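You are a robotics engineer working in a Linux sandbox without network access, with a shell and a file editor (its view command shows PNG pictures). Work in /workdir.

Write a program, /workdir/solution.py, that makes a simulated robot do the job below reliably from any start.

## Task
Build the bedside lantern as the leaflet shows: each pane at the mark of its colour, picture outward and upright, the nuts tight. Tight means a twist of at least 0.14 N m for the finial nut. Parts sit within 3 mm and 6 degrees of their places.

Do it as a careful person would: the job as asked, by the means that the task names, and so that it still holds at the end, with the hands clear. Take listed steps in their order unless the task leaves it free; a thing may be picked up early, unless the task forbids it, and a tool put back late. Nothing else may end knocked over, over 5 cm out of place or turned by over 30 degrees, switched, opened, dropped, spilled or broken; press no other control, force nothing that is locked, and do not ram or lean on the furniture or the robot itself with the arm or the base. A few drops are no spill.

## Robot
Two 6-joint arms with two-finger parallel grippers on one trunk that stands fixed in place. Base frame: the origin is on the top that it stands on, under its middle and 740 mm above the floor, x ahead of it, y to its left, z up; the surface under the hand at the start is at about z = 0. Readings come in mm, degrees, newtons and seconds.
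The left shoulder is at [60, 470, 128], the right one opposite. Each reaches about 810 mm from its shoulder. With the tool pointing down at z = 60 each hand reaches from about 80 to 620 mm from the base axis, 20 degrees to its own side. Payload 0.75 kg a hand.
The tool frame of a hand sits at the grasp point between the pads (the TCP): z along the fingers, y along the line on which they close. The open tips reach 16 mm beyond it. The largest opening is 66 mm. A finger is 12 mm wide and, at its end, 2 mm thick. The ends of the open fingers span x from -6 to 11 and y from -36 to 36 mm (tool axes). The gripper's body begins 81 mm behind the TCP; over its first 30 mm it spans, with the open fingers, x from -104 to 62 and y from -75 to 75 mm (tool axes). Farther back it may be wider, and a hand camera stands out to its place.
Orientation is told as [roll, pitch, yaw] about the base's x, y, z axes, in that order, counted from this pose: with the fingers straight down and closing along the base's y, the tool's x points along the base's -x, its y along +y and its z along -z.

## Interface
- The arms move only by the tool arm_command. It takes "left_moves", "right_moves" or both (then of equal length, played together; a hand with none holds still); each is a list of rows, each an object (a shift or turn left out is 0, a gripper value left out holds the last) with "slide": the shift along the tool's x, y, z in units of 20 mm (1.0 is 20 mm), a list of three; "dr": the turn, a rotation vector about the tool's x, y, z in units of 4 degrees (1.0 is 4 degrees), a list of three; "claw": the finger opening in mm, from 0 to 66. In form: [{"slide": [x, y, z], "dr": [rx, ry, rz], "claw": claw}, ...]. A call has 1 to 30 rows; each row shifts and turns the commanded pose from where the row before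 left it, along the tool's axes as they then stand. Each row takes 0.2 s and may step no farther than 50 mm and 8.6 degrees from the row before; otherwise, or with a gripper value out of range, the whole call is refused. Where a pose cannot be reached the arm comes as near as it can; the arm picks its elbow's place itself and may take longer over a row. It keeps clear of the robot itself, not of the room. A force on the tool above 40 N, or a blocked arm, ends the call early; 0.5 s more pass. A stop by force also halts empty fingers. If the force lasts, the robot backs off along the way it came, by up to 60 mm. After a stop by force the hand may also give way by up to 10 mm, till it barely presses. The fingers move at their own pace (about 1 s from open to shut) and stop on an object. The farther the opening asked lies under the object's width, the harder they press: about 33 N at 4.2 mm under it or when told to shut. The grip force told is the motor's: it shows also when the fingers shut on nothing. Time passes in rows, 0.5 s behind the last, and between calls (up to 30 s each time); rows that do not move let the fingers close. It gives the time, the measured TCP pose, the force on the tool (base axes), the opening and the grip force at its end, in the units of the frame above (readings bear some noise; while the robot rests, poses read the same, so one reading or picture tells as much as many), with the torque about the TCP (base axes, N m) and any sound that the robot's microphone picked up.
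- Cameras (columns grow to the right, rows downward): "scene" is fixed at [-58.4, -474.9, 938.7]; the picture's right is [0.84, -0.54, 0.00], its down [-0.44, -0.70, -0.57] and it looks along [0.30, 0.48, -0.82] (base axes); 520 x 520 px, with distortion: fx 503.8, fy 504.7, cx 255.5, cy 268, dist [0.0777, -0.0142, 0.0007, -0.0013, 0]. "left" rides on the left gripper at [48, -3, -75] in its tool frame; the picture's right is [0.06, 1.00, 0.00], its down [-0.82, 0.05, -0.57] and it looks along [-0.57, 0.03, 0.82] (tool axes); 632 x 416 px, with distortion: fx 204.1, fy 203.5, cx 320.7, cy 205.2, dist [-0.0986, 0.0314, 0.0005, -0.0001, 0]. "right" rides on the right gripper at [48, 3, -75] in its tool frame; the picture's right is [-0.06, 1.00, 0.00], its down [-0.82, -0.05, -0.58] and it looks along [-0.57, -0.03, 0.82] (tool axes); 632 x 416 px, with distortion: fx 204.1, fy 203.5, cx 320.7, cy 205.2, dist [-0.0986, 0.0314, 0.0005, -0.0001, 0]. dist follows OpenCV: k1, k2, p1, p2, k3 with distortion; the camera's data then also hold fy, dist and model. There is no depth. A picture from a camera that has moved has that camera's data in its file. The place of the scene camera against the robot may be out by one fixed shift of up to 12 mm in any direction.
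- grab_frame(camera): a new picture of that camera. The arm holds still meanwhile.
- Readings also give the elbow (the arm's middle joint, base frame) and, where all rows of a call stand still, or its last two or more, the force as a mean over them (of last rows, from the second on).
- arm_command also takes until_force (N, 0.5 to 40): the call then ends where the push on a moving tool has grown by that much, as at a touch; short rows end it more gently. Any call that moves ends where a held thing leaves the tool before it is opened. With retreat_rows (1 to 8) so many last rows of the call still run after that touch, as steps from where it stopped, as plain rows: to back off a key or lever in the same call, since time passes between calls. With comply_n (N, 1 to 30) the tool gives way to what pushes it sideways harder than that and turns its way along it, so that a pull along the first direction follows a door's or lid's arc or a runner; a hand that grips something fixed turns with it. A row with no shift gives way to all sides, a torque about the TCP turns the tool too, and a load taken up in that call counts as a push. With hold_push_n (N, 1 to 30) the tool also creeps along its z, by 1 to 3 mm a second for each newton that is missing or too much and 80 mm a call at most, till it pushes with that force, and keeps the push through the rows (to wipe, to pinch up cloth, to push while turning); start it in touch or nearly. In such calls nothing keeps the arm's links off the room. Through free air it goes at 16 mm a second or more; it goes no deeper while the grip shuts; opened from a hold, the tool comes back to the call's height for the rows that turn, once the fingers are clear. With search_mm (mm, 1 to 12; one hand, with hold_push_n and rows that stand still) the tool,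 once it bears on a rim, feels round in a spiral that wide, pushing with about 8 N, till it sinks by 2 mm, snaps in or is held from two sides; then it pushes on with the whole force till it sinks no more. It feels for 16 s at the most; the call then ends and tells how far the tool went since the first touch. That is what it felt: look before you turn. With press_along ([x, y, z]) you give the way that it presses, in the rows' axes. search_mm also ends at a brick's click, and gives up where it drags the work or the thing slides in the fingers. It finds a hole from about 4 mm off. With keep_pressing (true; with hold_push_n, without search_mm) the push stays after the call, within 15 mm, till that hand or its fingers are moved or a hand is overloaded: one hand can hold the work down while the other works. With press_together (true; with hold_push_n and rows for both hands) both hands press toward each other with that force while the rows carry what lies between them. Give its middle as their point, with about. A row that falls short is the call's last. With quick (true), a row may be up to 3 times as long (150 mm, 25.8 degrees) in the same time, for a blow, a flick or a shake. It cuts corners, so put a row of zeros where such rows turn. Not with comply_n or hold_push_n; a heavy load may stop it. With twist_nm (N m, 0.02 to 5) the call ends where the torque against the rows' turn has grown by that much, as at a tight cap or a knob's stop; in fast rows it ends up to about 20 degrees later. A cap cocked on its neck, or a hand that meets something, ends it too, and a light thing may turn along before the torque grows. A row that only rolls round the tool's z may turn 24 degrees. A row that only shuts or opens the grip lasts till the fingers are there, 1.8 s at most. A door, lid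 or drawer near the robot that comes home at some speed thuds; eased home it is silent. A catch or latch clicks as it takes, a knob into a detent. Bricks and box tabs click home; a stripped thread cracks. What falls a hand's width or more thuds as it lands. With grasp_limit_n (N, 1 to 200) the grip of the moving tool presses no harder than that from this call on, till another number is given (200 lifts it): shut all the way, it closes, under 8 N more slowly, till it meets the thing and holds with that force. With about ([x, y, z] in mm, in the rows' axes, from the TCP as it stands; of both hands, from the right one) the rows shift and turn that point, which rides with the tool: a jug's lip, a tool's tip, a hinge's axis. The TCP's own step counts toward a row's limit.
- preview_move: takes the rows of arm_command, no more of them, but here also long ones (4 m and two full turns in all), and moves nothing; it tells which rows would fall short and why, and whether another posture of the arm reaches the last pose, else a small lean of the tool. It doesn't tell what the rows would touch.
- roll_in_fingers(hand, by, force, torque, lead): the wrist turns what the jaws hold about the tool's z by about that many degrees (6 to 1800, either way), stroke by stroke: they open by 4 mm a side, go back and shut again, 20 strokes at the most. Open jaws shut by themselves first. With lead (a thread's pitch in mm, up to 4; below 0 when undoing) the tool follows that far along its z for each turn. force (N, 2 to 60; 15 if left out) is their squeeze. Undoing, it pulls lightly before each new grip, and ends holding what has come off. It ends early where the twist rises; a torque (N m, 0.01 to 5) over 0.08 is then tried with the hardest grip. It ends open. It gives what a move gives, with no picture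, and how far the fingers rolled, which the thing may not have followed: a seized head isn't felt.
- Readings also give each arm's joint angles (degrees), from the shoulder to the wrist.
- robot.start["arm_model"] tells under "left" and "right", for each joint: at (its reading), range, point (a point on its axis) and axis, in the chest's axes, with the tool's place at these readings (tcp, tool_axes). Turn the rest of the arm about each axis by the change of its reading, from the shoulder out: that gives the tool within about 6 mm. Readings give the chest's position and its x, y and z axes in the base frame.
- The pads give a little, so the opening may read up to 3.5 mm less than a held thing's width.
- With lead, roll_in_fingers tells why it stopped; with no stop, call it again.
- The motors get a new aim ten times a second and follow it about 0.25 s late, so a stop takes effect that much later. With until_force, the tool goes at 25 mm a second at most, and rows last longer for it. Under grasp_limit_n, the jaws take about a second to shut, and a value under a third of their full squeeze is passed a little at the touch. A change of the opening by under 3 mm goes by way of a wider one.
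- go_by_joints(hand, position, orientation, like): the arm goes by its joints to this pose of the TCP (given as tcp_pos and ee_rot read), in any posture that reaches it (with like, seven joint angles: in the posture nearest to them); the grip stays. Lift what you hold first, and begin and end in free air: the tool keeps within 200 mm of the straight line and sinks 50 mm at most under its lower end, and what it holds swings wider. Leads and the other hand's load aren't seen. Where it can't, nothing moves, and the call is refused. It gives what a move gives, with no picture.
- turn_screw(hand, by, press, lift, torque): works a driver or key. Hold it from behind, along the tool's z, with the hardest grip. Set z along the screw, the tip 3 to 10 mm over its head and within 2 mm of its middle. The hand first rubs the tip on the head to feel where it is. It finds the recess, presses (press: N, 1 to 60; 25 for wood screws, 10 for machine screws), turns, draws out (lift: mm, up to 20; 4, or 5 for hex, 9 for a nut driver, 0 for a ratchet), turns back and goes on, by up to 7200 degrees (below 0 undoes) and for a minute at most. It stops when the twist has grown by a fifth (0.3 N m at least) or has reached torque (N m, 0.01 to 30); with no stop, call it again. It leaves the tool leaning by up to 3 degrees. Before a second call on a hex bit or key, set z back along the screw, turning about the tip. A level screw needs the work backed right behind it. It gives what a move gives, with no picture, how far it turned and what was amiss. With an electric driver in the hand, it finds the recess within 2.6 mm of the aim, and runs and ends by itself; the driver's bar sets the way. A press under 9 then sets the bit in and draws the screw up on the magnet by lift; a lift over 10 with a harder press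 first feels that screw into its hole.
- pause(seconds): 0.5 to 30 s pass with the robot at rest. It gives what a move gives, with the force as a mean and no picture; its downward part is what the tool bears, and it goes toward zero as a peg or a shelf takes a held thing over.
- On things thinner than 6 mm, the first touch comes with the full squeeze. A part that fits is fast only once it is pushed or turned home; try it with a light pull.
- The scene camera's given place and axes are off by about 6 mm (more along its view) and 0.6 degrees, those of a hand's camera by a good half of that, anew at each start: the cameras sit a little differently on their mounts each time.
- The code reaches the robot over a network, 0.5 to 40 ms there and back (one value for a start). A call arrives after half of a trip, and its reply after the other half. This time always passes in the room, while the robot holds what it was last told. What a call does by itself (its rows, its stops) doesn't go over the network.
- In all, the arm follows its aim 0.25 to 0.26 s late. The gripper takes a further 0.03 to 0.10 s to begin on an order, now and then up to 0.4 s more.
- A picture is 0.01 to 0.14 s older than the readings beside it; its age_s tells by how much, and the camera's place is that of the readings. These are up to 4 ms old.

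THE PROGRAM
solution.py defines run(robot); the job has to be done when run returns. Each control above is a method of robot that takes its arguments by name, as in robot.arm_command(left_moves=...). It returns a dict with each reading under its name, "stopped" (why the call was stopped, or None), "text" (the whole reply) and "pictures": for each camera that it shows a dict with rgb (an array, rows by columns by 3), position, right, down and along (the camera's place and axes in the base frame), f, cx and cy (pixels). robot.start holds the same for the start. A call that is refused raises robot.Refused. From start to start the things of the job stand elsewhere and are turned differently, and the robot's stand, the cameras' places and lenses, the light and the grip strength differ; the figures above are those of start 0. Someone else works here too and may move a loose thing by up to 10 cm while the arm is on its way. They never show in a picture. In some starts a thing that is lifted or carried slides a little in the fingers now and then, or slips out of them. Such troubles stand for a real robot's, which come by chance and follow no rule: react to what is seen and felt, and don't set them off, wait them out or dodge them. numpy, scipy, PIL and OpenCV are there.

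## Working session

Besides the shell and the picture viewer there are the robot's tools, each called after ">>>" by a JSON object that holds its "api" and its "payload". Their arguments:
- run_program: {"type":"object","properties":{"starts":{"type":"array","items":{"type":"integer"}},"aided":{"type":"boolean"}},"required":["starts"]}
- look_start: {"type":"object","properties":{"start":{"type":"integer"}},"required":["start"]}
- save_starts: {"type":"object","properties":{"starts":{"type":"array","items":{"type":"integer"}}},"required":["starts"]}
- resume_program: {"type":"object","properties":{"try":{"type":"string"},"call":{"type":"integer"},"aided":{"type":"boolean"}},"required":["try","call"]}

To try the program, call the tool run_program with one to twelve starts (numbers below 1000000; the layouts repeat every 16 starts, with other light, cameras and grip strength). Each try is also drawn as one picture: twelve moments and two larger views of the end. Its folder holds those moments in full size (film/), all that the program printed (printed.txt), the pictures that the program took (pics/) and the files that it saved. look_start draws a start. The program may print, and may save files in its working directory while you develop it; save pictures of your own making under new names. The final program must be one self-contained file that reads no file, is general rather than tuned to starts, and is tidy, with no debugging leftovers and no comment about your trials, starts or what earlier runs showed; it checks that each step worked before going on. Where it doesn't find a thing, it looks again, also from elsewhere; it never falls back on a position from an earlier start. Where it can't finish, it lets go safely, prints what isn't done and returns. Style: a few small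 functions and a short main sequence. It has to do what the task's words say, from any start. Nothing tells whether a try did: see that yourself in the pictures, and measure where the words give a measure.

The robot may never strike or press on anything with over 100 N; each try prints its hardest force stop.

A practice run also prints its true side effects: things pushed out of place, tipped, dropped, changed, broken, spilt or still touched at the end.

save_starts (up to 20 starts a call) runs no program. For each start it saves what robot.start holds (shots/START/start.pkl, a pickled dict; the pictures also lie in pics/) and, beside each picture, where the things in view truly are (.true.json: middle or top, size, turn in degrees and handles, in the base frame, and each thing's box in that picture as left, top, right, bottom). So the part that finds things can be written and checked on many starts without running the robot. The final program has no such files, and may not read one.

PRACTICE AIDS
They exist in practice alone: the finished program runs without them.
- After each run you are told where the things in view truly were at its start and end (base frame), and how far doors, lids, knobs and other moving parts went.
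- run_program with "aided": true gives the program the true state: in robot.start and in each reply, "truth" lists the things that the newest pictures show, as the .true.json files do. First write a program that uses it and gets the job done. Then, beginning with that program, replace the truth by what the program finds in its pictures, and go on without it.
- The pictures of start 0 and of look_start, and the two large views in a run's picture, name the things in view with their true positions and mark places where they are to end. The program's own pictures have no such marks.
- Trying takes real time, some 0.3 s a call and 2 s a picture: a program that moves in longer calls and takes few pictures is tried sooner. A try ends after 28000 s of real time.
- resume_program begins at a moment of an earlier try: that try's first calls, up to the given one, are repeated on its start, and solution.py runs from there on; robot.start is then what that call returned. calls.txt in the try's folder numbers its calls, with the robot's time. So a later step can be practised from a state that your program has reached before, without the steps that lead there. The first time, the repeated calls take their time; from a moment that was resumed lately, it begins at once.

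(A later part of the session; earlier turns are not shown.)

>>> {"api": "run_program", "payload": {"starts": [1,2,3,4,5,7,8,10,12,13,14,15], "aided": true}}

```text
start 1: the program ran to its end; ended at 1844 s after 1772 calls; force stops 0; side effects: none; picture: runs/040_start1/film.png
truly, at the start (base frame, mm): lantern base middle [325.0, 200.0, 86.0], turned -90.0 degrees; battery candle middle [315.0, -246.0, 29.0], turned 33.0 degrees; corner post middle [225.0, 340.0, 69.0], turned -90.0 degrees; corner post middle [225.0, 406.0, 69.0], turned -90.0 degrees; corner post middle [225.0, 472.0, 69.0], turned -90.0 degrees; corner post middle [225.0, 538.0, 69.0], turned -90.0 degrees; lantern pane middle [443.0, 505.0, 67.0], turned -90.0 degrees; lantern pane middle [323.0, 370.0, 67.0], turned -90.0 degrees; lantern pane middle [323.0, 505.0, 67.0], turned -90.0 degrees; lantern pane middle [443.0, 370.0, 67.0], turned -90.0 degrees; top frame middle [410.0, -5.0, 25.0], turned -90.0 degrees; lantern roof middle [103.0, 168.0, 22.0], turned -52.0 degrees; finial nut middle [301.0, 30.0, 21.0], turned 74.0 degrees; finial nut middle [353.0, -135.0, 21.0], turned 90.0 degrees; finial nut middle [408.0, -117.0, 21.0], turned 10.0 degrees; finial nut middle [542.0, -50.0, 8.0], turned -76.0 degrees
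truly, at the end (base frame, mm): lantern base middle [253.0, 206.0, 86.0], turned -85.0 degrees; corner post middle [313.0, 156.0, 87.0], turned -85.0 degrees; corner post middle [203.0, 146.0, 87.0], turned -175.0 degrees; corner post middle [193.0, 256.0, 87.0], turned -174.0 degrees; lantern pane middle [198.0, 201.0, 89.0], turned -85.0 degrees; lantern pane middle [259.0, 151.0, 89.0], turned 5.0 degrees; top frame middle [253.0, 206.0, 151.0], turned -175.0 degrees; lantern roof middle [253.0, 207.0, 174.0], turned 94.0 degrees; finial nut middle [193.0, 256.0, 167.0], turned -111.0 degrees; finial nut middle [203.0, 146.0, 167.0], turned 8.0 degrees; finial nut middle [303.0, 266.0, 167.0], turned -52.0 degrees; finial nut middle [313.0, 156.0, 167.0], turned 93.0 degrees; lantern project board middle [345.0, 200.0, 11.0], turned -90.0 degrees
The lantern is built.

start 2: the program ran to its end; ended at 1720 s after 1657 calls; force stops 0; side effects: none; picture: runs/040_start2/film.png
truly, at the start (base frame, mm): lantern base middle [261.0, 15.0, 86.0], turned -180.0 degrees; battery candle middle [130.0, -212.0, 19.0], turned -87.0 degrees; corner post middle [225.0, 190.0, 69.0], turned -90.0 degrees; corner post middle [225.0, 256.0, 69.0], turned -90.0 degrees; corner post middle [225.0, 322.0, 69.0], turned -90.0 degrees; corner post middle [225.0, 388.0, 69.0], turned -90.0 degrees; lantern pane middle [443.0, 355.0, 67.0], turned -90.0 degrees; lantern pane middle [325.0, 220.0, 67.0], turned -90.0 degrees; lantern pane middle [323.0, 355.0, 67.0], turned -90.0 degrees; lantern pane middle [443.0, 220.0, 67.0], turned -90.0 degrees; top frame middle [410.0, -155.0, 25.0], turned -90.0 degrees; lantern roof middle [399.0, -357.0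, 28.0], turned -93.0 degrees; finial nut middle [229.0, -255.0, 21.0], turned -77.0 degrees; finial nut middle [297.0, -249.0, 21.0], turned -168.0 degrees; finial nut middle [411.0, -285.0, 21.0], turned 90.0 degrees; finial nut middle [469.0, -285.0, 21.0], turned 90.0 degrees
truly, at the end (base frame, mm): lantern base middle [263.0, 18.0, 86.0], turned 163.0 degrees; corner post middle [300.0, -51.0, 87.0], turned 163.0 degrees; corner post middle [195.0, -19.0, 87.0], turned 163.0 degrees; corner post middle [332.0, 55.0, 87.0], turned -107.0 degrees; corner post middle [227.0, 87.0, 87.0], turned -108.0 degrees; lantern pane middle [280.0, 71.0, 89.0], turned 163.0 degrees; lantern pane middle [210.0, 34.0, 89.0], turned -107.0 degrees; lantern pane middle [248.0, -35.0, 89.0], turned -17.0 degrees; top frame middle [264.0, 18.0, 151.0], turned 163.0 degrees; lantern roof middle [264.0, 19.0, 170.0], turned -17.0 degrees; finial nut middle [227.0, 87.0, 167.0], turned -55.0 degrees; finial nut middle [332.0, 55.0, 167.0], turned 92.0 degrees; finial nut middle [194.0, -18.0, 167.0], turned -52.0 degrees; finial nut middle [300.0, -50.0, 167.0], turned -94.0 degrees; orange t-shirt middle [410.0, 573.0, 22.0], its own corners (two of the hem, then the upper outer ends) [[387.0, 623.0, 3.0], [416.0, 569.0, 2.0], [348.0, 541.0, 1.0], [525.0, 617.0, 2.0]], the middle of its top edge [445.0, 528.0, 2.0], 22% lying open
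Trying again: the nut is not between the fingers.
The lantern is built.

start 3: the program ran to its end; ended at 1846 s after 1820 calls; force stops 0; side effects: none; picture: runs/040_start3/film.png
truly, at the start (base frame, mm): lantern base middle [325.0, 0.0, 86.0], turned -90.0 degrees; battery candle middle [89.0, 22.0, 29.0], turned 42.0 degrees; corner post middle [225.0, 140.0, 69.0], turned -90.0 degrees; corner post middle [225.0, 206.0, 69.0], turned -90.0 degrees; corner post middle [225.0, 272.0, 69.0], turned -90.0 degrees; corner post middle [225.0, 338.0, 69.0], turned -90.0 degrees; lantern pane middle [443.0, 305.0, 67.0], turned -90.0 degrees; lantern pane middle [323.0, 170.0, 67.0], turned -90.0 degrees; lantern pane middle [323.0, 305.0, 67.0], turned -90.0 degrees; lantern pane middle [443.0, 170.0, 67.0], turned -90.0 degrees; top frame middle [410.0, -205.0, 25.0], turned -90.0 degrees; lantern roof middle [526.0, -431.0, 22.0], turned -60.0 degrees; finial nut middle [301.0, -251.0, 21.0], turned -34.0 degrees; finial nut middle [329.0, -373.0, 21.0], turned 90.0 degrees; finial nut middle [411.0, -335.0, 21.0], turned 90.0 degrees; finial nut middle [535.0, -275.0, 12.0], turned -44.0 degrees
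truly, at the end (base frame, mm): lantern base middle [200.0, 9.0, 85.0], turned -93.0 degrees; corner post middle [252.0, -50.0, 87.0], turned -3.0 degrees; corner post middle [142.0, -43.0, 84.0], turned 177.0 degrees; corner post middle [259.0, 60.0, 87.0], turned 177.0 degrees; corner post middle [149.0, 67.0, 84.0], turned -92.0 degrees; lantern pane middle [145.0, 11.0, 86.0], turned -93.0 degrees; lantern pane middle [197.0, -46.0, 87.0], turned -3.0 degrees; lantern pane middle [203.0, 64.0, 87.0], turned 176.0 degrees; top frame middle [198.0, 8.0, 150.0], turned 177.0 degrees; lantern roof middle [198.0, 9.0, 169.0], turned -4.0 degrees; finial nut middle [250.0, -49.0, 167.0], turned 166.0 degrees; finial nut middle [256.0, 60.0, 167.0], turned 130.0 degrees; finial nut middle [140.0, -43.0, 164.0], turned -59.0 degrees; finial nut middle [147.0, 67.0, 164.0], turned -39.0 degrees; orange t-shirt middle [410.0, 524.0, 22.0], its own corners (two of the hem, then the upper outer ends) [[386.0, 574.0, 3.0], [416.0, 519.0, 2.0], [348.0, 491.0, 1.0], [525.0, 567.0, 2.0]], the middle of its top edge [445.0, 478.0, 2.0], 22% lying open; teal shorts middle [163.0, 705.0, 18.0], its own corners (two of the hem, then the upper outer ends) [[108.0, 714.0, 1.0], [204.0, 721.0, 1.0], [278.0, 713.0, 2.0], [208.0, 679.0, 1.0]], the middle of its top edge [282.0, 652.0, 6.0], 41% lying open
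Trying again: the blue pane is not where it was.
Trying again: the nut is not between the fingers.
The lantern is built.

start 4: the program ran to its end; ended at 2120 s after 2306 calls; force stops 0; side effects: none; picture: runs/040_start4/film.png
truly, at the start (base frame, mm): lantern base middle [325.0, 0.0, 86.0], turned -90.0 degrees; battery candle middle [133.0, 72.0, 19.0], turned -95.0 degrees; corner post middle [225.0, 140.0, 69.0], turned -90.0 degrees; corner post middle [225.0, 206.0, 69.0], turned -90.0 degrees; corner post middle [225.0, 272.0, 69.0], turned -90.0 degrees; corner post middle [225.0, 338.0, 69.0], turned -90.0 degrees; lantern pane middle [443.0, 305.0, 67.0], turned -90.0 degrees; lantern pane middle [323.0, 170.0, 67.0], turned -90.0 degrees; lantern pane middle [323.0, 305.0, 67.0], turned -90.0 degrees; lantern pane middle [443.0, 170.0, 67.0], turned -90.0 degrees; top frame middle [410.0, -205.0, 25.0], turned -90.0 degrees; lantern roof middle [147.0, -217.0, 27.0], turned -177.0 degrees; finial nut middle [203.0, -369.0, 21.0], turned -92.0 degrees; finial nut middle [325.0, -311.0, 21.0], turned -91.0 degrees; finial nut middle [391.0, -382.0, 21.0], turned -77.0 degrees; finial nut middle [499.0, -415.0, 8.0], turned -44.0 degrees
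truly, at the end (base frame, mm): lantern base middle [210.0, -3.0, 85.0], turned -100.0 degrees; corner post middle [254.0, -67.0, 87.0], turned -101.0 degrees; corner post middle [146.0, -48.0, 84.0], turned 170.0 degrees; corner post middle [274.0, 41.0, 87.0], turned 170.0 degrees; corner post middle [165.0, 61.0, 85.0], turned -100.0 degrees; lantern pane middle [156.0, 7.0, 86.0], turned -100.0 degrees; lantern pane middle [200.0, -58.0, 87.0], turned -10.0 degrees; lantern pane middle [264.0, -13.0, 89.0], turned 80.0 degrees; lantern pane middle [220.0, 52.0, 88.0], turned 170.0 degrees; top frame middle [208.0, -2.0, 150.0], turned 169.0 degrees; lantern roof middle [144.0, -217.0, 27.0], turned -180.0 degrees; finial nut middle [203.0, -369.0, 21.0], turned -92.0 degrees; finial nut middle [325.0, -311.0, 21.0], turned -91.0 degrees; finial nut middle [144.0, -47.0, 164.0], turned 139.0 degrees; orange t-shirt middle [410.0, 524.0, 22.0], its own corners (two of the hem, then the upper outer ends) [[386.0, 574.0, 3.0], [416.0, 519.0, 2.0], [348.0, 491.0, 1.0], [525.0, 567.0, 2.0]], the middle of its top edge [445.0, 478.0, 2.0], 22% lying open; teal shorts middle [163.0, 705.0, 18.0], its own corners (two of the hem, then the upper outer ends) [[108.0, 714.0, 1.0], [204.0, 721.0, 1.0], [278.0, 713.0, 2.0], [208.0, 679.0, 1.0]], the middle of its top edge [282.0, 652.0, 6.0], 41% lying open
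Trying again: the post does not go in.
Trying again: the post does not go in.
Trying again: the red pane is not where it was.
Trying again: the blue pane is not where it was.
Trying again: the nut is not between the fingers.
Stopped: the nut is not to be found. Not done: nuts, roof.

start 5: the program ran to its end; ended at 1672 s after 1712 calls; force stops 0; side effects: none; picture: runs/040_start5/film.png
truly, at the start (base frame, mm): lantern base middle [275.0, 50.0, 86.0], turned -90.0 degrees; battery candle middle [407.0, 43.0, 38.0], turned 131.0 degrees; corner post middle [175.0, 190.0, 69.0], turned -90.0 degrees; corner post middle [175.0, 256.0, 69.0], turned -90.0 degrees; corner post middle [175.0, 322.0, 69.0], turned -90.0 degrees; corner post middle [175.0, 388.0, 69.0], turned -90.0 degrees; lantern pane middle [393.0, 355.0, 67.0], turned -90.0 degrees; lantern pane middle [273.0, 220.0, 67.0], turned -90.0 degrees; lantern pane middle [273.0, 355.0, 67.0], turned -90.0 degrees; lantern pane middle [393.0, 220.0, 67.0], turned -90.0 degrees; top frame middle [360.0, -155.0, 25.0], turned -90.0 degrees; lantern roof middle [137.0, -148.0, 31.0], turned 48.0 degrees; finial nut middle [240.0, -331.0, 21.0], turned -67.0 degrees; finial nut middle [261.0, -212.0, 21.0], turned 178.0 degrees; finial nut middle [426.0, -276.0, 21.0], turned -156.0 degrees; finial nut middle [489.0, -186.0, 12.0], turned 91.0 degrees
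truly, at the end (base frame, mm): lantern base middle [212.0, 24.0, 86.0], turned -95.0 degrees; corner post middle [262.0, -36.0, 87.0], turned 174.0 degrees; corner post middle [152.0, -26.0, 87.0], turned 175.0 degrees; corner post middle [272.0, 73.0, 87.0], turned 175.0 degrees; corner post middle [162.0, 83.0, 87.0], turned 83.0 degrees; lantern pane middle [157.0, 28.0, 89.0], turned -95.0 degrees; lantern pane middle [207.0, -31.0, 89.0], turned -5.0 degrees; lantern pane middle [216.0, 78.0, 89.0], turned 175.0 degrees; top frame middle [212.0, 24.0, 151.0], turned 175.0 degrees; lantern roof middle [212.0, 24.0, 170.0], turned -5.0 degrees; finial nut middle [271.0, 74.0, 167.0], turned -35.0 degrees; finial nut middle [261.0, -36.0, 167.0], turned 24.0 degrees; finial nut middle [152.0, -26.0, 167.0], turned 43.0 degrees; finial nut middle [162.0, 83.0, 167.0], turned -55.0 degrees; orange t-shirt middle [360.0, 573.0, 22.0], its own corners (two of the hem, then the upper outer ends) [[337.0, 623.0, 3.0], [366.0, 569.0, 2.0], [298.0, 541.0, 1.0], [475.0, 617.0, 2.0]], the middle of its top edge [395.0, 528.0, 2.0], 22% lying open; lantern project board middle [295.0, 50.0, 11.0], turned -90.0 degrees
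The lantern is built.

start 7: the program ran to its end; ended at 1100 s after 1059 calls; force stops 0; side effects: none; picture: runs/040_start7/film.png
truly, at the start (base frame, mm): lantern base middle [244.0, -11.0, 86.0], turned -78.0 degrees; battery candle middle [305.0, -451.0, 29.0], turned -153.0 degrees; corner post middle [125.0, 140.0, 69.0], turned -90.0 degrees; corner post middle [125.0, 206.0, 69.0], turned -90.0 degrees; corner post middle [125.0, 272.0, 69.0], turned -90.0 degrees; corner post middle [125.0, 338.0, 69.0], turned -90.0 degrees; lantern pane middle [343.0, 305.0, 67.0], turned -90.0 degrees; lantern pane middle [225.0, 170.0, 67.0], turned -90.0 degrees; lantern pane middle [223.0, 305.0, 67.0], turned -90.0 degrees; lantern pane middle [343.0, 170.0, 67.0], turned -90.0 degrees; top frame middle [310.0, -205.0, 25.0], turned -90.0 degrees; lantern roof middle [18.0, -128.0, 22.0], turned -159.0 degrees; finial nut middle [149.0, -351.0, 21.0], turned 11.0 degrees; finial nut middle [254.0, -372.0, 21.0], turned -67.0 degrees; finial nut middle [311.0, -335.0, 21.0], turned 90.0 degrees; finial nut middle [506.0, -262.0, 12.0], turned 16.0 degrees
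truly, at the end (base frame, mm): lantern base middle [209.0, -13.0, 86.0], turned -82.0 degrees; corner post middle [271.0, -60.0, 87.0], turned -172.0 degrees; corner post middle [163.0, -75.0, 87.0], turned -172.0 degrees; corner post middle [256.0, 49.0, 87.0], turned -171.0 degrees; corner post middle [147.0, 34.0, 87.0], turned -172.0 degrees; lantern pane middle [155.0, -20.0, 89.0], turned -82.0 degrees; lantern pane middle [217.0, -67.0, 89.0], turned 8.0 degrees; lantern pane middle [264.0, -5.0, 89.0], turned 98.0 degrees; lantern pane middle [202.0, 41.0, 89.0], turned -172.0 degrees; top frame middle [209.0, -13.0, 151.0], turned -172.0 degrees; lantern roof middle [18.0, -128.0, 22.0], turned -159.0 degrees; finial nut middle [149.0, -351.0, 21.0], turned 11.0 degrees; finial nut middle [255.0, -69.0, 165.0], turned -107.0 degrees; finial nut middle [162.0, -75.0, 167.0], turned -48.0 degrees; orange t-shirt middle [310.0, 523.0, 22.0], its own corners (two of the hem, then the upper outer ends) [[286.0, 574.0, 3.0], [316.0, 519.0, 2.0], [248.0, 491.0, 1.0], [425.0, 567.0, 2.0]], the middle of its top edge [345.0, 478.0, 2.0], 22% lying open; teal shorts middle [63.0, 705.0, 18.0], its own corners (two of the hem, then the upper outer ends) [[8.0, 714.0, 1.0], [104.0, 721.0, 1.0], [178.0, 713.0, 2.0], [108.0, 679.0, 1.0]], the middle of its top edge [182.0, 652.0, 6.0], 41% lying open
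Trying again: the nut is not between the fingers.
Stopped: the nut is not to be found. Not done: nuts, roof.

start 8: the program ran to its end; ended at 1628 s after 1433 calls; force stops 0; side effects: none; picture: runs/040_start8/film.png
truly, at the start (base frame, mm): lantern base middle [352.0, 33.0, 86.0], turned 101.0 degrees; battery candle middle [204.0, -30.0, 38.0], turned 102.0 degrees; corner post middle [225.0, 190.0, 69.0], turned -90.0 degrees; corner post middle [225.0, 256.0, 69.0], turned -90.0 degrees; corner post middle [225.0, 322.0, 69.0], turned -90.0 degrees; corner post middle [225.0, 388.0, 69.0], turned -90.0 degrees; lantern pane middle [443.0, 355.0, 67.0], turned -90.0 degrees; lantern pane middle [325.0, 220.0, 67.0], turned -90.0 degrees; lantern pane middle [323.0, 355.0, 67.0], turned -90.0 degrees; lantern pane middle [443.0, 220.0, 67.0], turned -90.0 degrees; top frame middle [410.0, -155.0, 25.0], turned -90.0 degrees; lantern roof middle [221.0, -413.0, 22.0], turned -89.0 degrees; finial nut middle [241.0, -288.0, 21.0], turned -135.0 degrees; finial nut middle [314.0, -293.0, 21.0], turned 140.0 degrees; finial nut middle [413.0, -316.0, 21.0], turned 48.0 degrees; finial nut middle [491.0, -327.0, 21.0], turned 33.0 degrees
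truly, at the end (base frame, mm): lantern base middle [127.0, -7.0, 82.0], turned 78.0 degrees; corner post middle [170.0, -73.0, 87.0], turned 168.0 degrees; corner post middle [62.0, -51.0, 79.0], turned 168.0 degrees; corner post middle [192.0, 35.0, 87.0], turned -102.0 degrees; corner post middle [84.0, 57.0, 79.0], turned 78.0 degrees; lantern pane middle [137.0, 46.0, 84.0], turned 168.0 degrees; lantern pane middle [115.0, -62.0, 84.0], turned -12.0 degrees; top frame middle [123.0, -7.0, 147.0], turned 168.0 degrees; lantern roof middle [221.0, -413.0, 22.0], turned -89.0 degrees; finial nut middle [241.0, -288.0, 21.0], turned -134.0 degrees; finial nut middle [314.0, -293.0, 21.0], turned 140.0 degrees; finial nut middle [57.0, -49.0, 159.0], turned 165.0 degrees; finial nut middle [492.0, -327.0, 21.0], turned 33.0 degrees; orange t-shirt middle [410.0, 573.0, 22.0], its own corners (two of the hem, then the upper outer ends) [[387.0, 623.0, 3.0], [416.0, 569.0, 2.0], [348.0, 541.0, 1.0], [525.0, 617.0, 2.0]], the middle of its top edge [445.0, 528.0, 2.0], 22% lying open; lantern project board middle [345.0, 50.0, 11.0], turned -90.0 degrees
Trying again: the nut is not between the fingers.
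Trying again: the nut is not between the fingers.
Trying again: the nut is not between the fingers.
Trying again: the nut is not between the fingers.
Trying again: the nut is not between the fingers.
Trying again: the nut is not between the fingers.
Trying again: the nut is not between the fingers.
Trying again: the nut is not between the fingers.
Stopped: the nut could not be mounted. Not done: nuts, roof.

start 10: the program ran to its end; ended at 1894 s after 2000 calls; force stops 0; side effects: none; picture: runs/040_start10/film.png
truly, at the start (base frame, mm): lantern base middle [381.0, -13.0, 86.0], turned 72.0 degrees; battery candle middle [154.0, -48.0, 33.0], turned 116.0 degrees; corner post middle [225.0, 140.0, 69.0], turned -90.0 degrees; corner post middle [225.0, 206.0, 69.0], turned -90.0 degrees; corner post middle [225.0, 272.0, 69.0], turned -90.0 degrees; corner post middle [225.0, 338.0, 69.0], turned -90.0 degrees; lantern pane middle [443.0, 305.0, 67.0], turned -90.0 degrees; lantern pane middle [325.0, 170.0, 67.0], turned -90.0 degrees; lantern pane middle [323.0, 305.0, 67.0], turned -90.0 degrees; lantern pane middle [443.0, 170.0, 67.0], turned -90.0 degrees; top frame middle [410.0, -205.0, 25.0], turned -90.0 degrees; lantern roof middle [205.0, -317.0, 31.0], turned 150.0 degrees; finial nut middle [335.0, -331.0, 21.0], turned 67.0 degrees; finial nut middle [379.0, -380.0, 21.0], turned -180.0 degrees; finial nut middle [482.0, -336.0, 21.0], turned 45.0 degrees; finial nut middle [498.0, -384.0, 21.0], turned -85.0 degrees
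truly, at the end (base frame, mm): lantern base middle [228.0, 9.0, 86.0], turned 69.0 degrees; corner post middle [260.0, -63.0, 87.0], turned -112.0 degrees; corner post middle [300.0, 40.0, 87.0], turned -111.0 degrees; corner post middle [197.0, 80.0, 87.0], turned 157.0 degrees; lantern pane middle [249.0, 59.0, 89.0], turned 159.0 degrees; lantern pane middle [209.0, -43.0, 89.0], turned -22.0 degrees; top frame middle [229.0, 9.0, 151.0], turned 159.0 degrees; lantern roof middle [229.0, 9.0, 170.0], turned 68.0 degrees; finial nut middle [197.0, 80.0, 167.0], turned 90.0 degrees; finial nut middle [157.0, -22.0, 167.0], turned 19.0 degrees; finial nut middle [259.0, -62.0, 167.0], turned -107.0 degrees; finial nut middle [300.0, 40.0, 167.0], turned 174.0 degrees; orange t-shirt middle [410.0, 524.0, 22.0], its own corners (two of the hem, then the upper outer ends) [[386.0, 574.0, 3.0], [416.0, 519.0, 2.0], [348.0, 491.0, 1.0], [525.0, 567.0, 2.0]], the middle of its top edge [445.0, 478.0, 2.0], 22% lying open; teal shorts middle [163.0, 705.0, 18.0], its own corners (two of the hem, then the upper outer ends) [[108.0, 714.0, 1.0], [204.0, 721.0, 1.0], [278.0, 713.0, 2.0], [208.0, 679.0, 1.0]], the middle of its top edge [282.0, 652.0, 6.0], 41% lying open
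Trying again: the blue pane does not go in.
The lantern is built.

start 12: the program ran to its end; ended at 121 s after 58 calls; force stops 0; side effects: none; picture: runs/040_start12/film.png
truly, at the start (base frame, mm): lantern base middle [225.0, 0.0, 86.0], turned -90.0 degrees; corner post middle [125.0, 140.0, 69.0], turned -90.0 degrees; corner post middle [125.0, 206.0, 69.0], turned -90.0 degrees; corner post middle [125.0, 272.0, 69.0], turned -90.0 degrees; corner post middle [125.0, 338.0, 69.0], turned -90.0 degrees; lantern pane middle [343.0, 305.0, 67.0], turned -90.0 degrees; lantern pane middle [223.0, 170.0, 67.0], turned -90.0 degrees; lantern pane middle [223.0, 305.0, 67.0], turned -90.0 degrees; lantern pane middle [343.0, 170.0, 67.0], turned -90.0 degrees; top frame middle [310.0, -205.0, 25.0], turned -90.0 degrees; lantern roof middle [512.0, -374.0, 22.0], turned 154.0 degrees; finial nut middle [192.0, -375.0, 21.0], turned 10.0 degrees; finial nut middle [259.0, -314.0, 21.0], turned -45.0 degrees; finial nut middle [353.0, -340.0, 21.0], turned 169.0 degrees; finial nut middle [437.0, -286.0, 12.0], turned -140.0 degrees; lantern project board middle [245.0, 0.0, 11.0], turned -90.0 degrees
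truly, at the end (base frame, mm): lantern base middle [225.0, 0.0, 86.0], turned -90.0 degrees; battery candle middle [28.0, 65.0, 19.0], turned 92.0 degrees; corner post middle [125.0, 140.0, 69.0], turned -90.0 degrees; corner post middle [125.0, 206.0, 69.0], turned -90.0 degrees; corner post middle [125.0, 272.0, 69.0], turned -90.0 degrees; corner post middle [125.0, 338.0, 69.0], turned -90.0 degrees; lantern pane middle [343.0, 305.0, 67.0], turned -90.0 degrees; lantern pane middle [223.0, 170.0, 67.0], turned -90.0 degrees; lantern pane middle [223.0, 305.0, 67.0], turned -90.0 degrees; lantern pane middle [343.0, 170.0, 67.0], turned -90.0 degrees; top frame middle [310.0, -205.0, 25.0], turned -90.0 degrees; lantern roof middle [512.0, -374.0, 22.0], turned 154.0 degrees; finial nut middle [192.0, -375.0, 21.0], turned 10.0 degrees; finial nut middle [259.0, -314.0, 21.0], turned -45.0 degrees; finial nut middle [353.0, -340.0, 21.0], turned 169.0 degrees; finial nut middle [437.0, -286.0, 12.0], turned -140.0 degrees
Stopped: no arm can bring the candle to its place. Not done: candle, posts, panes, top frame, nuts, roof.

start 13: the program ran to its end; ended at 1847 s after 1754 calls; force stops 0; side effects: none; picture: runs/040_start13/film.png
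truly, at the start (base frame, mm): lantern base middle [173.0, -7.0, 84.0], turned 69.0 degrees; battery candle middle [411.0, -52.0, 38.0], turned -98.0 degrees; corner post middle [225.0, 140.0, 69.0], turned -90.0 degrees; corner post middle [225.0, 206.0, 69.0], turned -90.0 degrees; corner post middle [225.0, 272.0, 69.0], turned -90.0 degrees; corner post middle [225.0, 338.0, 69.0], turned -90.0 degrees; lantern pane middle [443.0, 305.0, 67.0], turned -90.0 degrees; lantern pane middle [325.0, 170.0, 67.0], turned -90.0 degrees; lantern pane middle [323.0, 305.0, 67.0], turned -90.0 degrees; lantern pane middle [443.0, 170.0, 67.0], turned -90.0 degrees; top frame middle [410.0, -205.0, 25.0], turned -90.0 degrees; lantern roof middle [271.0, -422.0, 27.0], turned -94.0 degrees; finial nut middle [295.0, -288.0, 21.0], turned 106.0 degrees; finial nut middle [379.0, -365.0, 21.0], turned -84.0 degrees; finial nut middle [542.0, -278.0, 8.0], turned -36.0 degrees; finial nut middle [596.0, -282.0, 12.0], turned 84.0 degrees
truly, at the end (base frame, mm): lantern base middle [216.0, -20.0, 85.0], turned 83.0 degrees; corner post middle [263.0, -81.0, 87.0], turned -97.0 degrees; corner post middle [154.0, -67.0, 84.0], turned 173.0 degrees; corner post middle [278.0, 28.0, 87.0], turned 173.0 degrees; corner post middle [168.0, 42.0, 85.0], turned -98.0 degrees; lantern pane middle [222.0, 35.0, 88.0], turned 173.0 degrees; lantern pane middle [161.0, -13.0, 86.0], turned -97.0 degrees; lantern pane middle [209.0, -75.0, 87.0], turned -7.0 degrees; top frame middle [214.0, -19.0, 150.0], turned 173.0 degrees; lantern roof middle [214.0, -19.0, 169.0], turned -98.0 degrees; finial nut middle [262.0, -81.0, 167.0], turned -46.0 degrees; finial nut middle [153.0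, -67.0, 164.0], turned 148.0 degrees; finial nut middle [276.0, 28.0, 167.0], turned -66.0 degrees; finial nut middle [166.0, 42.0, 165.0], turned 29.0 degrees; orange t-shirt middle [410.0, 523.0, 22.0], its own corners (two of the hem, then the upper outer ends) [[387.0, 573.0, 3.0], [416.0, 519.0, 2.0], [348.0, 491.0, 1.0], [525.0, 567.0, 2.0]], the middle of its top edge [445.0, 478.0, 2.0], 22% lying open; teal shorts middle [164.0, 705.0, 18.0], its own corners (two of the hem, then the upper outer ends) [[108.0, 714.0, 1.0], [205.0, 721.0, 1.0], [278.0, 713.0, 2.0], [208.0, 679.0, 1.0]], the middle of its top edge [282.0, 652.0, 6.0], 41% lying open
Trying again: the nut is not between the fingers.
Trying again: the nut is not between the fingers.
Trying again: the nut is not between the fingers.
Trying again: the roof is not where it was.
The lantern is built.

start 14: the program ran to its end; ended at 1857 s after 1888 calls; force stops 2, the hardest at 48 N; side effects: none; picture: runs/040_start14/film.png
truly, at the start (base frame, mm): lantern base middle [202.0, 0.0, 86.0], turned 152.0 degrees; battery candle middle [483.0, 54.0, 38.0], turned -8.0 degrees; corner post middle [225.0, 140.0, 69.0], turned -90.0 degrees; corner post middle [225.0, 206.0, 69.0], turned -90.0 degrees; corner post middle [225.0, 272.0, 69.0], turned -90.0 degrees; corner post middle [225.0, 338.0, 69.0], turned -90.0 degrees; lantern pane middle [443.0, 305.0, 67.0], turned -90.0 degrees; lantern pane middle [325.0, 170.0, 67.0], turned -90.0 degrees; lantern pane middle [323.0, 305.0, 67.0], turned -90.0 degrees; lantern pane middle [443.0, 170.0, 67.0], turned -90.0 degrees; top frame middle [410.0, -205.0, 25.0], turned -90.0 degrees; lantern roof middle [182.0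, -294.0, 31.0], turned 101.0 degrees; finial nut middle [273.0, -303.0, 21.0], turned -149.0 degrees; finial nut middle [375.0, -370.0, 21.0], turned 171.0 degrees; finial nut middle [424.0, -327.0, 21.0], turned 110.0 degrees; finial nut middle [460.0, -384.0, 21.0], turned -178.0 degrees
truly, at the end (base frame, mm): lantern base middle [313.0, -45.0, 86.0], turned 96.0 degrees; corner post middle [265.0, -106.0, 87.0], turned -175.0 degrees; corner post middle [375.0, -94.0, 87.0], turned -174.0 degrees; corner post middle [253.0, 3.0, 87.0], turned 95.0 degrees; corner post middle [362.0, 16.0, 87.0], turned 96.0 degrees; lantern pane middle [369.0, -40.0, 89.0], turned 96.0 degrees; lantern pane middle [307.0, 10.0, 89.0], turned -173.0 degrees; lantern pane middle [259.0, -51.0, 89.0], turned -84.0 degrees; lantern pane middle [319.0, -101.0, 89.0], turned 6.0 degrees; top frame middle [314.0, -45.0, 151.0], turned 6.0 degrees; lantern roof middle [182.0, -293.0, 31.0], turned 101.0 degrees; finial nut middle [273.0, -302.0, 21.0], turned -149.0 degrees; finial nut middle [265.0, -106.0, 167.0], turned -70.0 degrees; finial nut middle [374.0, -94.0, 167.0], turned -72.0 degrees; finial nut middle [253.0, 3.0, 167.0], turned -15.0 degrees; orange t-shirt middle [410.0, 523.0, 22.0], its own corners (two of the hem, then the upper outer ends) [[387.0, 573.0, 3.0], [416.0, 519.0, 2.0], [348.0, 491.0, 1.0], [525.0, 567.0, 2.0]], the middle of its top edge [445.0, 478.0, 2.0], 22% lying open
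Trying again: the nut is not between the fingers.
Trying again: the nut is not between the fingers.
Stopped: no arm can bring the nut to its place. Not done: nuts, roof.

start 15: the program ran to its end; ended at 1888 s after 1815 calls; force stops 0; side effects: none; picture: runs/040_start15/film.png
truly, at the start (base frame, mm): lantern base middle [194.0, 8.0, 85.0], turned -65.0 degrees; battery candle middle [364.0, -2.0, 38.0], turned 96.0 degrees; corner post middle [225.0, 140.0, 69.0], turned -90.0 degrees; corner post middle [225.0, 206.0, 69.0], turned -90.0 degrees; corner post middle [225.0, 272.0, 69.0], turned -90.0 degrees; corner post middle [225.0, 338.0, 69.0], turned -90.0 degrees; lantern pane middle [443.0, 305.0, 67.0], turned -90.0 degrees; lantern pane middle [325.0, 170.0, 67.0], turned -90.0 degrees; lantern pane middle [323.0, 305.0, 67.0], turned -90.0 degrees; lantern pane middle [443.0, 170.0, 67.0], turned -90.0 degrees; top frame middle [410.0, -205.0, 25.0], turned -90.0 degrees; lantern roof middle [420.0, -429.0, 27.0], turned 159.0 degrees; finial nut middle [273.0, -352.0, 21.0], turned 178.0 degrees; finial nut middle [312.0, -389.0, 21.0], turned -42.0 degrees; finial nut middle [384.0, -317.0, 21.0], turned 110.0 degrees; finial nut middle [500.0, -375.0, 21.0], turned 159.0 degrees
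truly, at the end (base frame, mm): lantern base middle [196.0, -50.0, 85.0], turned -114.0 degrees; corner post middle [224.0, -123.0, 87.0], turned -114.0 degrees; corner post middle [124.0, -77.0, 83.0], turned 156.0 degrees; corner post middle [269.0, -22.0, 89.0], turned 156.0 degrees; corner post middle [169.0, 23.0, 85.0], turned -115.0 degrees; lantern pane middle [146.0, -27.0, 85.0], turned -114.0 degrees; lantern pane middle [174.0, -100.0, 86.0], turned -25.0 degrees; lantern pane middle [219.0, 0.0, 88.0], turned 156.0 degrees; top frame middle [193.0, -50.0, 150.0], turned 156.0 degrees; lantern roof middle [192.0, -50.0, 169.0], turned -115.0 degrees; finial nut middle [165.0, 23.0, 165.0], turned -8.0 degrees; finial nut middle [266.0, -22.0, 169.0], turned 158.0 degrees; finial nut middle [221.0, -122.0, 167.0], turned -129.0 degrees; finial nut middle [120.0, -77.0, 163.0], turned -4.0 degrees; orange t-shirt middle [410.0, 524.0, 22.0], its own corners (two of the hem, then the upper outer ends) [[386.0, 574.0, 3.0], [416.0, 519.0, 2.0], [348.0, 491.0, 1.0], [525.0, 567.0, 2.0]], the middle of its top edge [445.0, 478.0, 2.0], 22% lying open
Trying again: the nut is not between the fingers.
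Trying again: the nut is not between the fingers.
Trying again: the nut is not between the fingers.
The lantern is built.
```

```bash
cd /workdir
for s in 1 2 3 4 5 7 8 10 13 14 15; do echo "== $s"; grep -E 'INSERTED|NOTIN' runs/040_start$s/log.txt | awk '{n=$3; if($4=="pane")n="pane"; if($4=="frame")n="frame"; printf "%s%s ", substr(n,1,2), ($2=="INSERTED"?"+":"-")} END{print ""}'; done; cat tools/lg.sh tools/strokes.py
```

```text
== 1
ca+ ca+ po+ po+ po+ po+ pa- pa+ pa+ pa- pa+ pa- pa+ fr+ nu+ nu+ nu+ nu+ nu+ nu+ nu+ nu+ nu+ ro+ 
== 2
ca+ ca- ca+ po+ po+ po+ po+ pa+ pa- pa+ pa+ pa+ pa+ fr+ nu+ nu+ nu+ nu+ nu+ nu+ ro+ 
== 3
ca+ ca- ca- ca+ po+ po+ po+ po+ po+ pa+ pa+ pa+ pa+ pa+ fr+ nu+ nu+ nu+ nu+ nu+ nu+ ro+ 
== 4
ca+ ca+ po- po- po- po- po- po- po- po- po- po- po+ po- po+ po- po- po- po- po- po- po+ po- po- po+ po+ po+ pa- pa+ pa+ pa+ pa+ pa+ fr+ nu+ nu+ nu- nu- nu- nu+ 
== 5
ca+ po+ po+ po+ po+ pa+ pa+ pa+ pa- pa+ pa+ fr- fr- fr+ nu- nu+ nu+ nu+ nu+ nu+ nu+ ro+ 
== 7
ca+ po+ po+ po+ po+ pa+ pa+ pa+ pa+ pa- pa+ fr+ nu+ nu+ 
== 8
ca- ca+ po+ po+ po+ po+ pa+ pa+ pa+ pa+ pa+ fr- fr+ nu+ 
== 10
ca+ po+ po+ po- po+ po+ po+ pa- pa- pa- pa- pa- pa- pa- pa+ pa+ pa+ pa+ pa+ pa- pa+ fr+ nu+ nu+ nu+ nu+ nu+ nu+ ro+ 
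== 13
ca+ po+ po+ po+ po+ pa+ pa+ pa+ pa+ pa+ fr- fr+ nu+ nu+ nu+ nu+ nu+ nu+ nu+ ro+ 
== 14
ca+ ca+ po- po+ po+ po+ po- po+ po+ pa+ pa+ pa- pa- pa- pa- pa+ pa+ pa+ fr- fr- fr+ nu- nu+ nu+ nu+ 
== 15
ca+ po+ po+ po+ po+ pa+ pa+ pa+ pa+ pa- pa+ fr+ nu+ nu+ nu+ nu+ nu+ ro+ 
#!/bin/bash
# lg.sh run from to [grep -v pattern]
awk -v a=$2 -v b=$3 '$1>=a && $1<=b' /workdir/runs/$1/log.txt | grep -v "${4:-zzzz}" | sed 's/post:[0-9./]* \?//g; s/candle:[0-9./]* \?//; s/ gap [0-9.]* $//; s/  */ /g; s/-0\.0/0/g' | cut -c1-160
import sys,re,numpy as np
def rows(d):
    for l in open(d+'/joints.txt'):
        a=l.split(); v=[np.array(x.split(),float) for x in re.findall(r'\[([-\d. ]*)\]',l)[:6]]
        g=l.split('gap')[1].split()
        yield dict(n=int(a[0]),arm=a[1],rows=int(a[2]),t=float(a[3]),d=v[0],lead=v[1],q=v[2],p=v[3],F=v[4],M=v[5],gap=float(g[0]),grip=float(g[1]))
if __name__=='__main__':
  R=list(rows(sys.argv[1])); lo,hi=(int(sys.argv[2]),int(sys.argv[3])) if len(sys.argv)>2 else (0,1e9)
  i=0
  while i<len(R):
    r=R[i]; roll=lambda r:abs(r['d'][:5]).max()<.011 and r['d'][5]>1
    if roll(r) and lo<=r['n']<=hi:
        j=i
        while j<len(R) and roll(R[j]): j+=1
        S=R[i:j]; Mz=[s['M'][2] for s in S]; nx=R[min(j+1,len(R)-1)]
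        print(r['n'],r['arm'],len(S),'p0',r['p'].round(),'dp',(S[-1]['p']-r['p']).round(1),'Fz %.0f..%.0f'%(r['F'][2],S[-1]['F'][2]),'gap %.1f..%.1f'%(min(s['gap'] for s in S),max(s['gap'] for s in S)),'Mz med %.2f max %.2f'%(np.median(Mz),max(Mz)),'last',*Mz[-4:],'back',(nx['p']-S[-1]['p']).round())
        i=j
    else: i+=1
```

View /workdir/runs/040_start1/film.png

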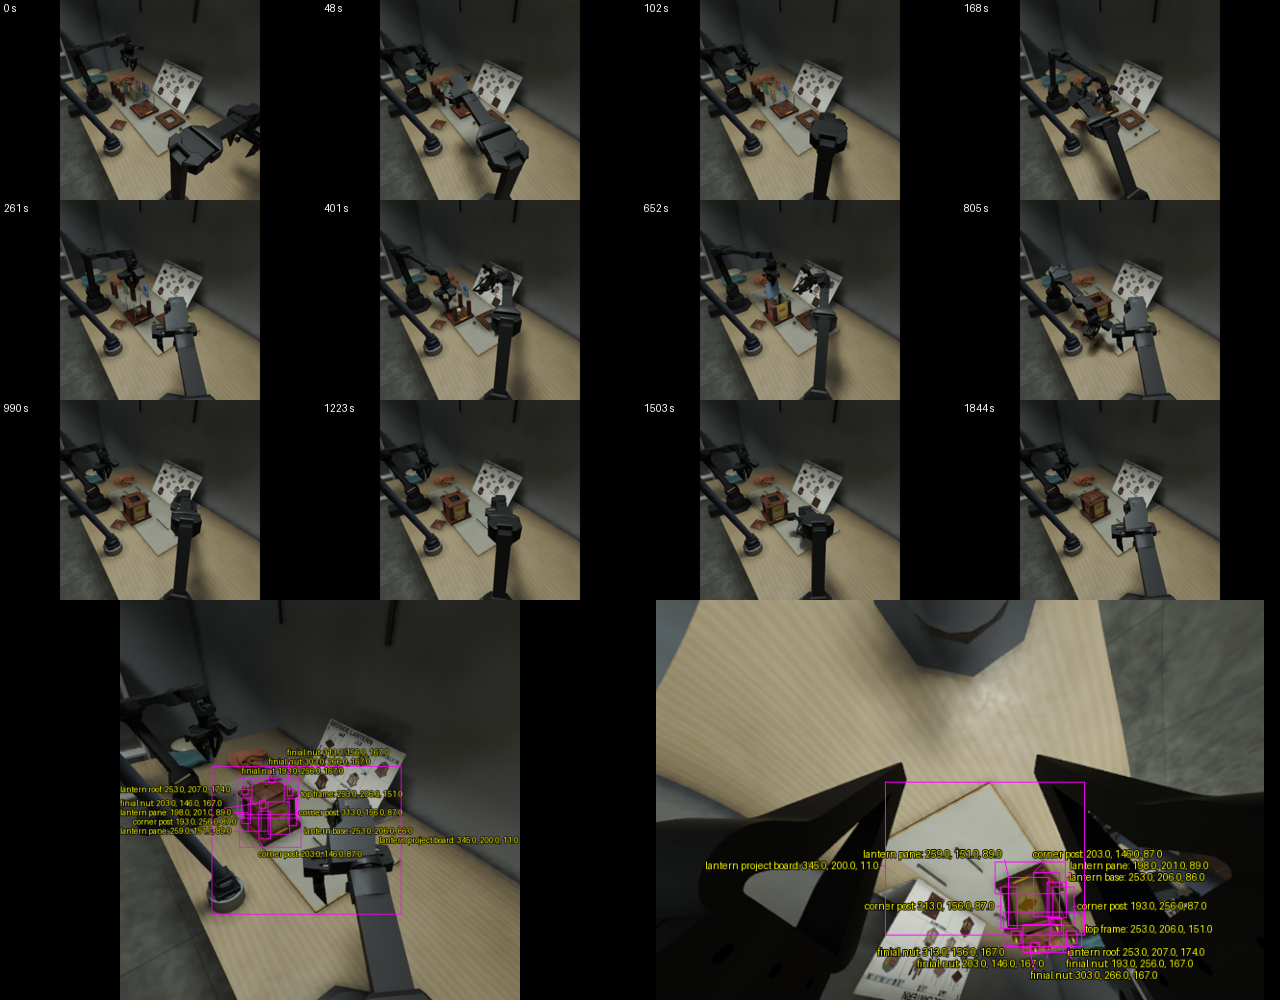

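```bash
cd /workdir; tools/lg.sh 040_start1 1715 1800 | tail -45; echo; tools/lg.sh 040_start7 890 1062 'look' | tail -60; python3 tools/strokes.py runs/040_start7
```

```text
1728 look l roof:0.63/1.1
1728 look l roof:0.52/1.0
1728 look l roof:0.62/1.1
1728 INSPECT roof True [106.3 169.8 -0.7] tilt 0 true[103 168 22]y-52.0t0 d[-3 -2 1]
1728 PLAN roof [106 170 -1] left lean 15.0 effort [0, 0] to [254 209 148] last 1.2 s
1731 look l base:0.78/2.6 roof:0.63/1.4
1731 look l roof:0.63/0.0
1734 look l base:0.70/0.2 roof:0.60/0.3
1734 look l roof:0.60/0.1
1735 steer 0 moves, left [2.4 -0.2 -8.4 0.2 0 0]
1736 steer 0 moves, left [0.0 0.9 0.1 0.0 0 0.2]
1737 TAKE_HOLD l t 1804.3 gap 12.8 [101.2 164.1 43.6] [0.1 0.0 -0.1 0.0 -0.2 0.0] true[103 168 22]y-52.0t0 d[-3 -0 1]
1739 along 30.0 at [-0.4 0.7 27.4] [0.3 -0.2 -0.7] F [1 -1 -6]
1740 along 35.0 at [0.0 0.8 35.3] [0.4 -0.1 -0.5] F [0 -0 -6]
1742 look l roof:0.64/1.2
1742 look r roof:0.40/0.0
1742 CHECK_HOLD l t 1807.3 gap 12.8 [100.0 165.8 78.6] [0.4 0.3 -1.1 -0.3 0.4 0.7] true[103 168 57]y-53.0t0 d[-2 -2 -0]
1744 WATCH r t 1818.6 gap 65.7 [168.0 124.0 249.0] [-5.4 0.4 43.8 -1.1 165.4 -0.3] true[103 168 57]y-53.0t0 d[-151 -43 -151]
1744 INSERT roof l aside [0.0 0.0 0.0]
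1745 look l top frame:0.96/2.9 base:0.80/2.6 nut:0.89/3.1 nut:0.66/4.0
1746 look r top frame:0.90/2.3 base:0.87/1.3 roof:0.22/2.2 nut:0.70/2.3 nut:0.87/2.3 nut:0.87/2.3
1748 look l roof:0.27/0.0
1748 look r roof:0.52/1.0
1748 CHECK_HOLD l t 1814.2 gap 12.8 [259.1 211.2 228.9] [1.4 -0.2 4.1 -1.2 0.2 2.0] true[249 205 202]y88.0t1 d[-2 -6 -0]
1752 look l top frame:0.95/0.4 base:0.86/0.3 nut:0.87/0.5 nut:0.69/0.2
1753 look r top frame:0.92/0.3 base:0.90/0.1 roof:0.51/0.3 nut:0.77/0.2 nut:0.78/0.3 nut:0.93/0.3
1754 steer 1 moves, left [-0.5 0.0 5.5 0.2 0.2 -0.1]
1755 along 9 at [0.0 -0.4 9.9] [0 0 -0.2] F [5 -3 1]
1755 steer 0 moves, left [0.0 -0.4 3.9 0 0 -0.2]
1756 along 4.5 at [-0.9 -0.7 7.1] [0 0.1 -0.2] F [1 -1 4]
1757 along 3.6 at [-0.8 -1.7 6.4] [-0.3 -0.1 -0.1] F [3 -1 14]
1758 along 3.2 at [-2.9 -1.2 4.1] [-0.5 0.0 -0.8] F [-2 3 15]
1759 WIGGLE F [-2 2 7]
1760 along -1.3 at [-2.4 -1.1 1.5] [-0.5 0.2 0] F [-0 1 16]
1761 along -1.5 at [-2.0 -1.3 -0.4] [-0.6 0.1 -0.1] F [1 2 15]
1762 along -3.4 at [-1.8 -1.4 -1.3] [-0.7 0.0 -0.1] F [0 2 19]
1763 look l top frame:0.97/0.3 base:0.85/0.2 nut:0.85/0.3 nut:0.67/0.4
1764 look r top frame:0.94/0.1 base:0.92/0.2 roof:0.36/0.0 nut:0.79/0.0 nut:0.78/0.1 nut:0.93/0.2 nut:0.40/0.1
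1766 look l roof:0.17/0.0
1766 look r roof:0.52/0.7
1766 CHECK_HOLD l t 1831.8 gap 12.8 [263.3 211.9 195.0] [0.8 -1.1 4.3 -1.5 0.6 2.6] true[254 206 174]y93.0t6 d[-2 -4 6]
1766 INSERTED roof depth 6 at [-0.6 -1.3 -1.8] [-0.7 0.3 -0.4] true[254 206 174]y93.0t6 d[-2 -4 6]
1766 SET_DOWN l t 1831.8 gap 12.8 [263.3 211.9 195.0] [0.8 -1.1 4.3 -1.5 0.6 2.6] true[254 206 174]y93.0t6 d[-2 -4 6]
1770 RELEASE l t 1837.2 gap 27.8 [263.6 211.3 231.9] [0.0 0.0 140.0 0.0 0.0 0.0] true[254 206 174]y93.0t6 d[-2 -5 4]
1770 DONE roof t 1837.2 cpu 263 base [255.9 210.4 8.1 -0.1 0.1 4.9]

890 steer 1 moves, left [0 0.7 -11.1 0.4 0.1 -0.4]
891 NEW_STROKE r t 868.6 gap 18.3 [166.4 -67.8 176.9] [-55.0 -55.0 146.0 0 0 -135.0] true[160 -70 168]y-108.0t0 d[-11 -2 0]
914 TIGHTEN r t 886.1 gap 18.3 [166.2 -68.5 176.6] [-55.0 -55.0 146.0 0 0 -135.0] true[160 -70 168]y-108.0t0 d[-11 -2 0]
918 RELEASE r t 891.1 gap 35.1 [166.6 -69.3 219.5] [-55.0 -55.0 146.0 0 0 -135.0] true[160 -70 168]y-108.0t0 d[-11 -2 0]
918 DONE nut t 738.9 cpu 78 base [216.8 -4.5 9.6 0.1 0.1 9.0]
924 INSPECT nut True [258.6 -371.5 9.2] tilt 0 true[254 -372 21]y-67.0t0 d[-5 -0 -0]
924 PLAN nut [259 -372 9] right lean 0 effort [5, 36] to [280 -50 160] last 0.4 s
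931 steer 0 moves, left [-0.4 -0.2 -7.2 0.0 0.0 0.0]
934 steer 2 moves, left [-0.6 -0.6 -0.6 -0.1 0.1 -0.1]
935 TAKE_HOLD r t 914.4 gap 18.7 [258.5 -373.1 28.9] [-0.7 0.0 0.5 0.0 -0.5 0.0] true[254 -372 21]y-67.0t0 d[-5 1 -1]
937 along 30.0 at [2.0 -2.2 30.9] [0.2 -0.1 -0.2] F [0 0 -5]
939 CHECK_HOLD r t 916.8 gap 18.7 [259.9 -374.0 59.7] [-0.5 0.0 1.0 0.1 0.3 0] true[256 -374 52]y-67.0t0 d[-4 -0 -0]
941 WATCH l t 926.6 gap 65.9 [394.2 141.3 298.7] [-0.4 0 19.5 0 -179.7 -0.2] true[163 -74 167]y-46.0t0 d[-119 -21 -46]
941 INSERT nut r aside [0.0 0.0 0.0]
945 CHECK_HOLD r t 922.9 gap 18.7 [281.2 -52.1 220.9] [-0.7 0 0.8 -0.1 0.3 0.0] true[278 -53 214]y121.0t1 d[-3 -1 0]
952 steer 2 moves, left [0.3 0.2 5.4 0.1 0.5 0.2]
953 along 6.5 at [0.0 -0.1 8.0] [0.0 0.5 0.2] F [4 8 2]
953 steer 0 moves, left [0.0 0.1 4.5 0.0 0.5 0.2]
954 along 2.0 at [0.2 -0.3 2.4] [0.0 0.6 0.3] F [4 7 2]
955 along -0.6 at [0.2 -0.3 2.3] [-0.2 1.0 0.2] F [4 7 6]
956 along -0.7 at [0.3 -0.2 2.4] [-0.3 1.4 0.2] F [3 6 8]
957 along -0.6 at [0.4 -0.1 2.3] [-0.4 1.8 0.2] F [2 4 11]
961 CHECK_HOLD r t 935.1 gap 18.7 [277.9 -52.8 181.8] [-0.8 -0.1 1.2 -0.3 0.6 0.0] true[277 -53 175]y123.0t1 d[-0 0 1]
961 INSERTED nut depth 3.5 at [-0.2 -0.1 2.3] [-0.1 2.0 0.1] true[277 -53 175]y123.0t1 d[-0 0 1]
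961 SET_DOWN r t 935.1 gap 18.7 [277.9 -52.8 181.8] [-0.8 -0.1 1.2 -0.3 0.6 0.0] true[277 -53 175]y123.0t1 d[-0 0 1]
971 steer 3 moves, left [-0.3 0.5 -8.0 -0.2 -3.0 0.2]
972 MISHAP in new_stroke the nut is not between the fingers
972 MISHAP in tighten the nut is not between the fingers
976 RELEASE r t 955.5 gap 35.9 [271.5 -61.4 227.4] [55.0 -55.0 150.4 0 0 -150.0] true[262 -49 165]y-128.0t88 d[-11 10 -7]
976 BACK_OFF r t 955.5 gap 35.9 [271.5 -61.4 227.4] [55.0 -55.0 150.4 0 0 -150.0] true[262 -49 165]y-128.0t88 d[-11 10 -7]
982 INSPECT base True [212.7 -12.5 9.2] tilt 0 true[209 -13 86]y-82.0t0 d[-4 -1 -0]
988 INSPECT nut True [412.2 -61.9 19.5] tilt 118 true[255 -69 165]y-107.0t88 d[-147 -7 151]
994 INSPECT nut False [412.2 -61.9 19.5] tilt 118 true[255 -69 165]y-107.0t88 d[-147 -7 151]
1046 INSPECT nut False [180.0 -557.0 0.0] tilt 0 true[149 -351 21]y11.0t0 d[-31 206 9]
1052 INSPECT nut False [189.0 -491.0 0.0] tilt 0 true[149 -351 21]y11.0t0 d[-40 140 9]
1058 INSPECT nut False [195.0 -521.0 0.0] tilt 0 true[149 -351 21]y11.0t0 d[-46 170 9]
781 r 2 p0 [182. -61. 178.] dp [0. 0. 0.] Fz -2..-4 gap 17.9..17.9 Mz med 0.01 max 0.03 last 0.03 0.0 back [ 0. -0.  0.]
789 r 1 p0 [178. -64. 179.] dp [0. 0. 0.] Fz -0..-0 gap 17.6..17.6 Mz med 0.05 max 0.05 last 0.05 back [ 2.  0. -0.]
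797 r 1 p0 [176. -64. 179.] dp [0. 0. 0.] Fz 0..0 gap 18.3..18.3 Mz med 0.07 max 0.07 last 0.07 back [ 1. -0. -1.]
808 r 24 p0 [175. -68. 178.] dp [-4.3  0.6 -0.3] Fz -0..0 gap 17.9..17.9 Mz med 0.03 max 0.09 last 0.03 0.05 0.03 0.01 back [4. 0. 0.]
837 r 22 p0 [169. -66. 178.] dp [ 3.1 -1.   0.5] Fz 0..-1 gap 18.3..18.3 Mz med 0.03 max 0.07 last 0.05 0.02 0.04 0.07 back [ 0. -0.  1.]
864 r 22 p0 [171. -71. 179.] dp [-6.1  1.2  0.2] Fz 0..1 gap 17.9..18.3 Mz med 0.03 max 0.08 last 0.03 0.02 0.0 0.02 back [ 7.  2. -3.]
892 r 23 p0 [167. -68. 177.] dp [-0.8  0.  -0.2] Fz 0..-1 gap 18.3..18.3 Mz med 0.05 max 0.23 last 0.18 0.21 0.23 0.2 back [0. 0. 0.]
963 r 1 p0 [279. -55. 182.] dp [0. 0. 0.] Fz 0..0 gap 18.7..18.7 Mz med 0.00 max 0.00 last 0.0 back [ 1.  0. -2.]
```

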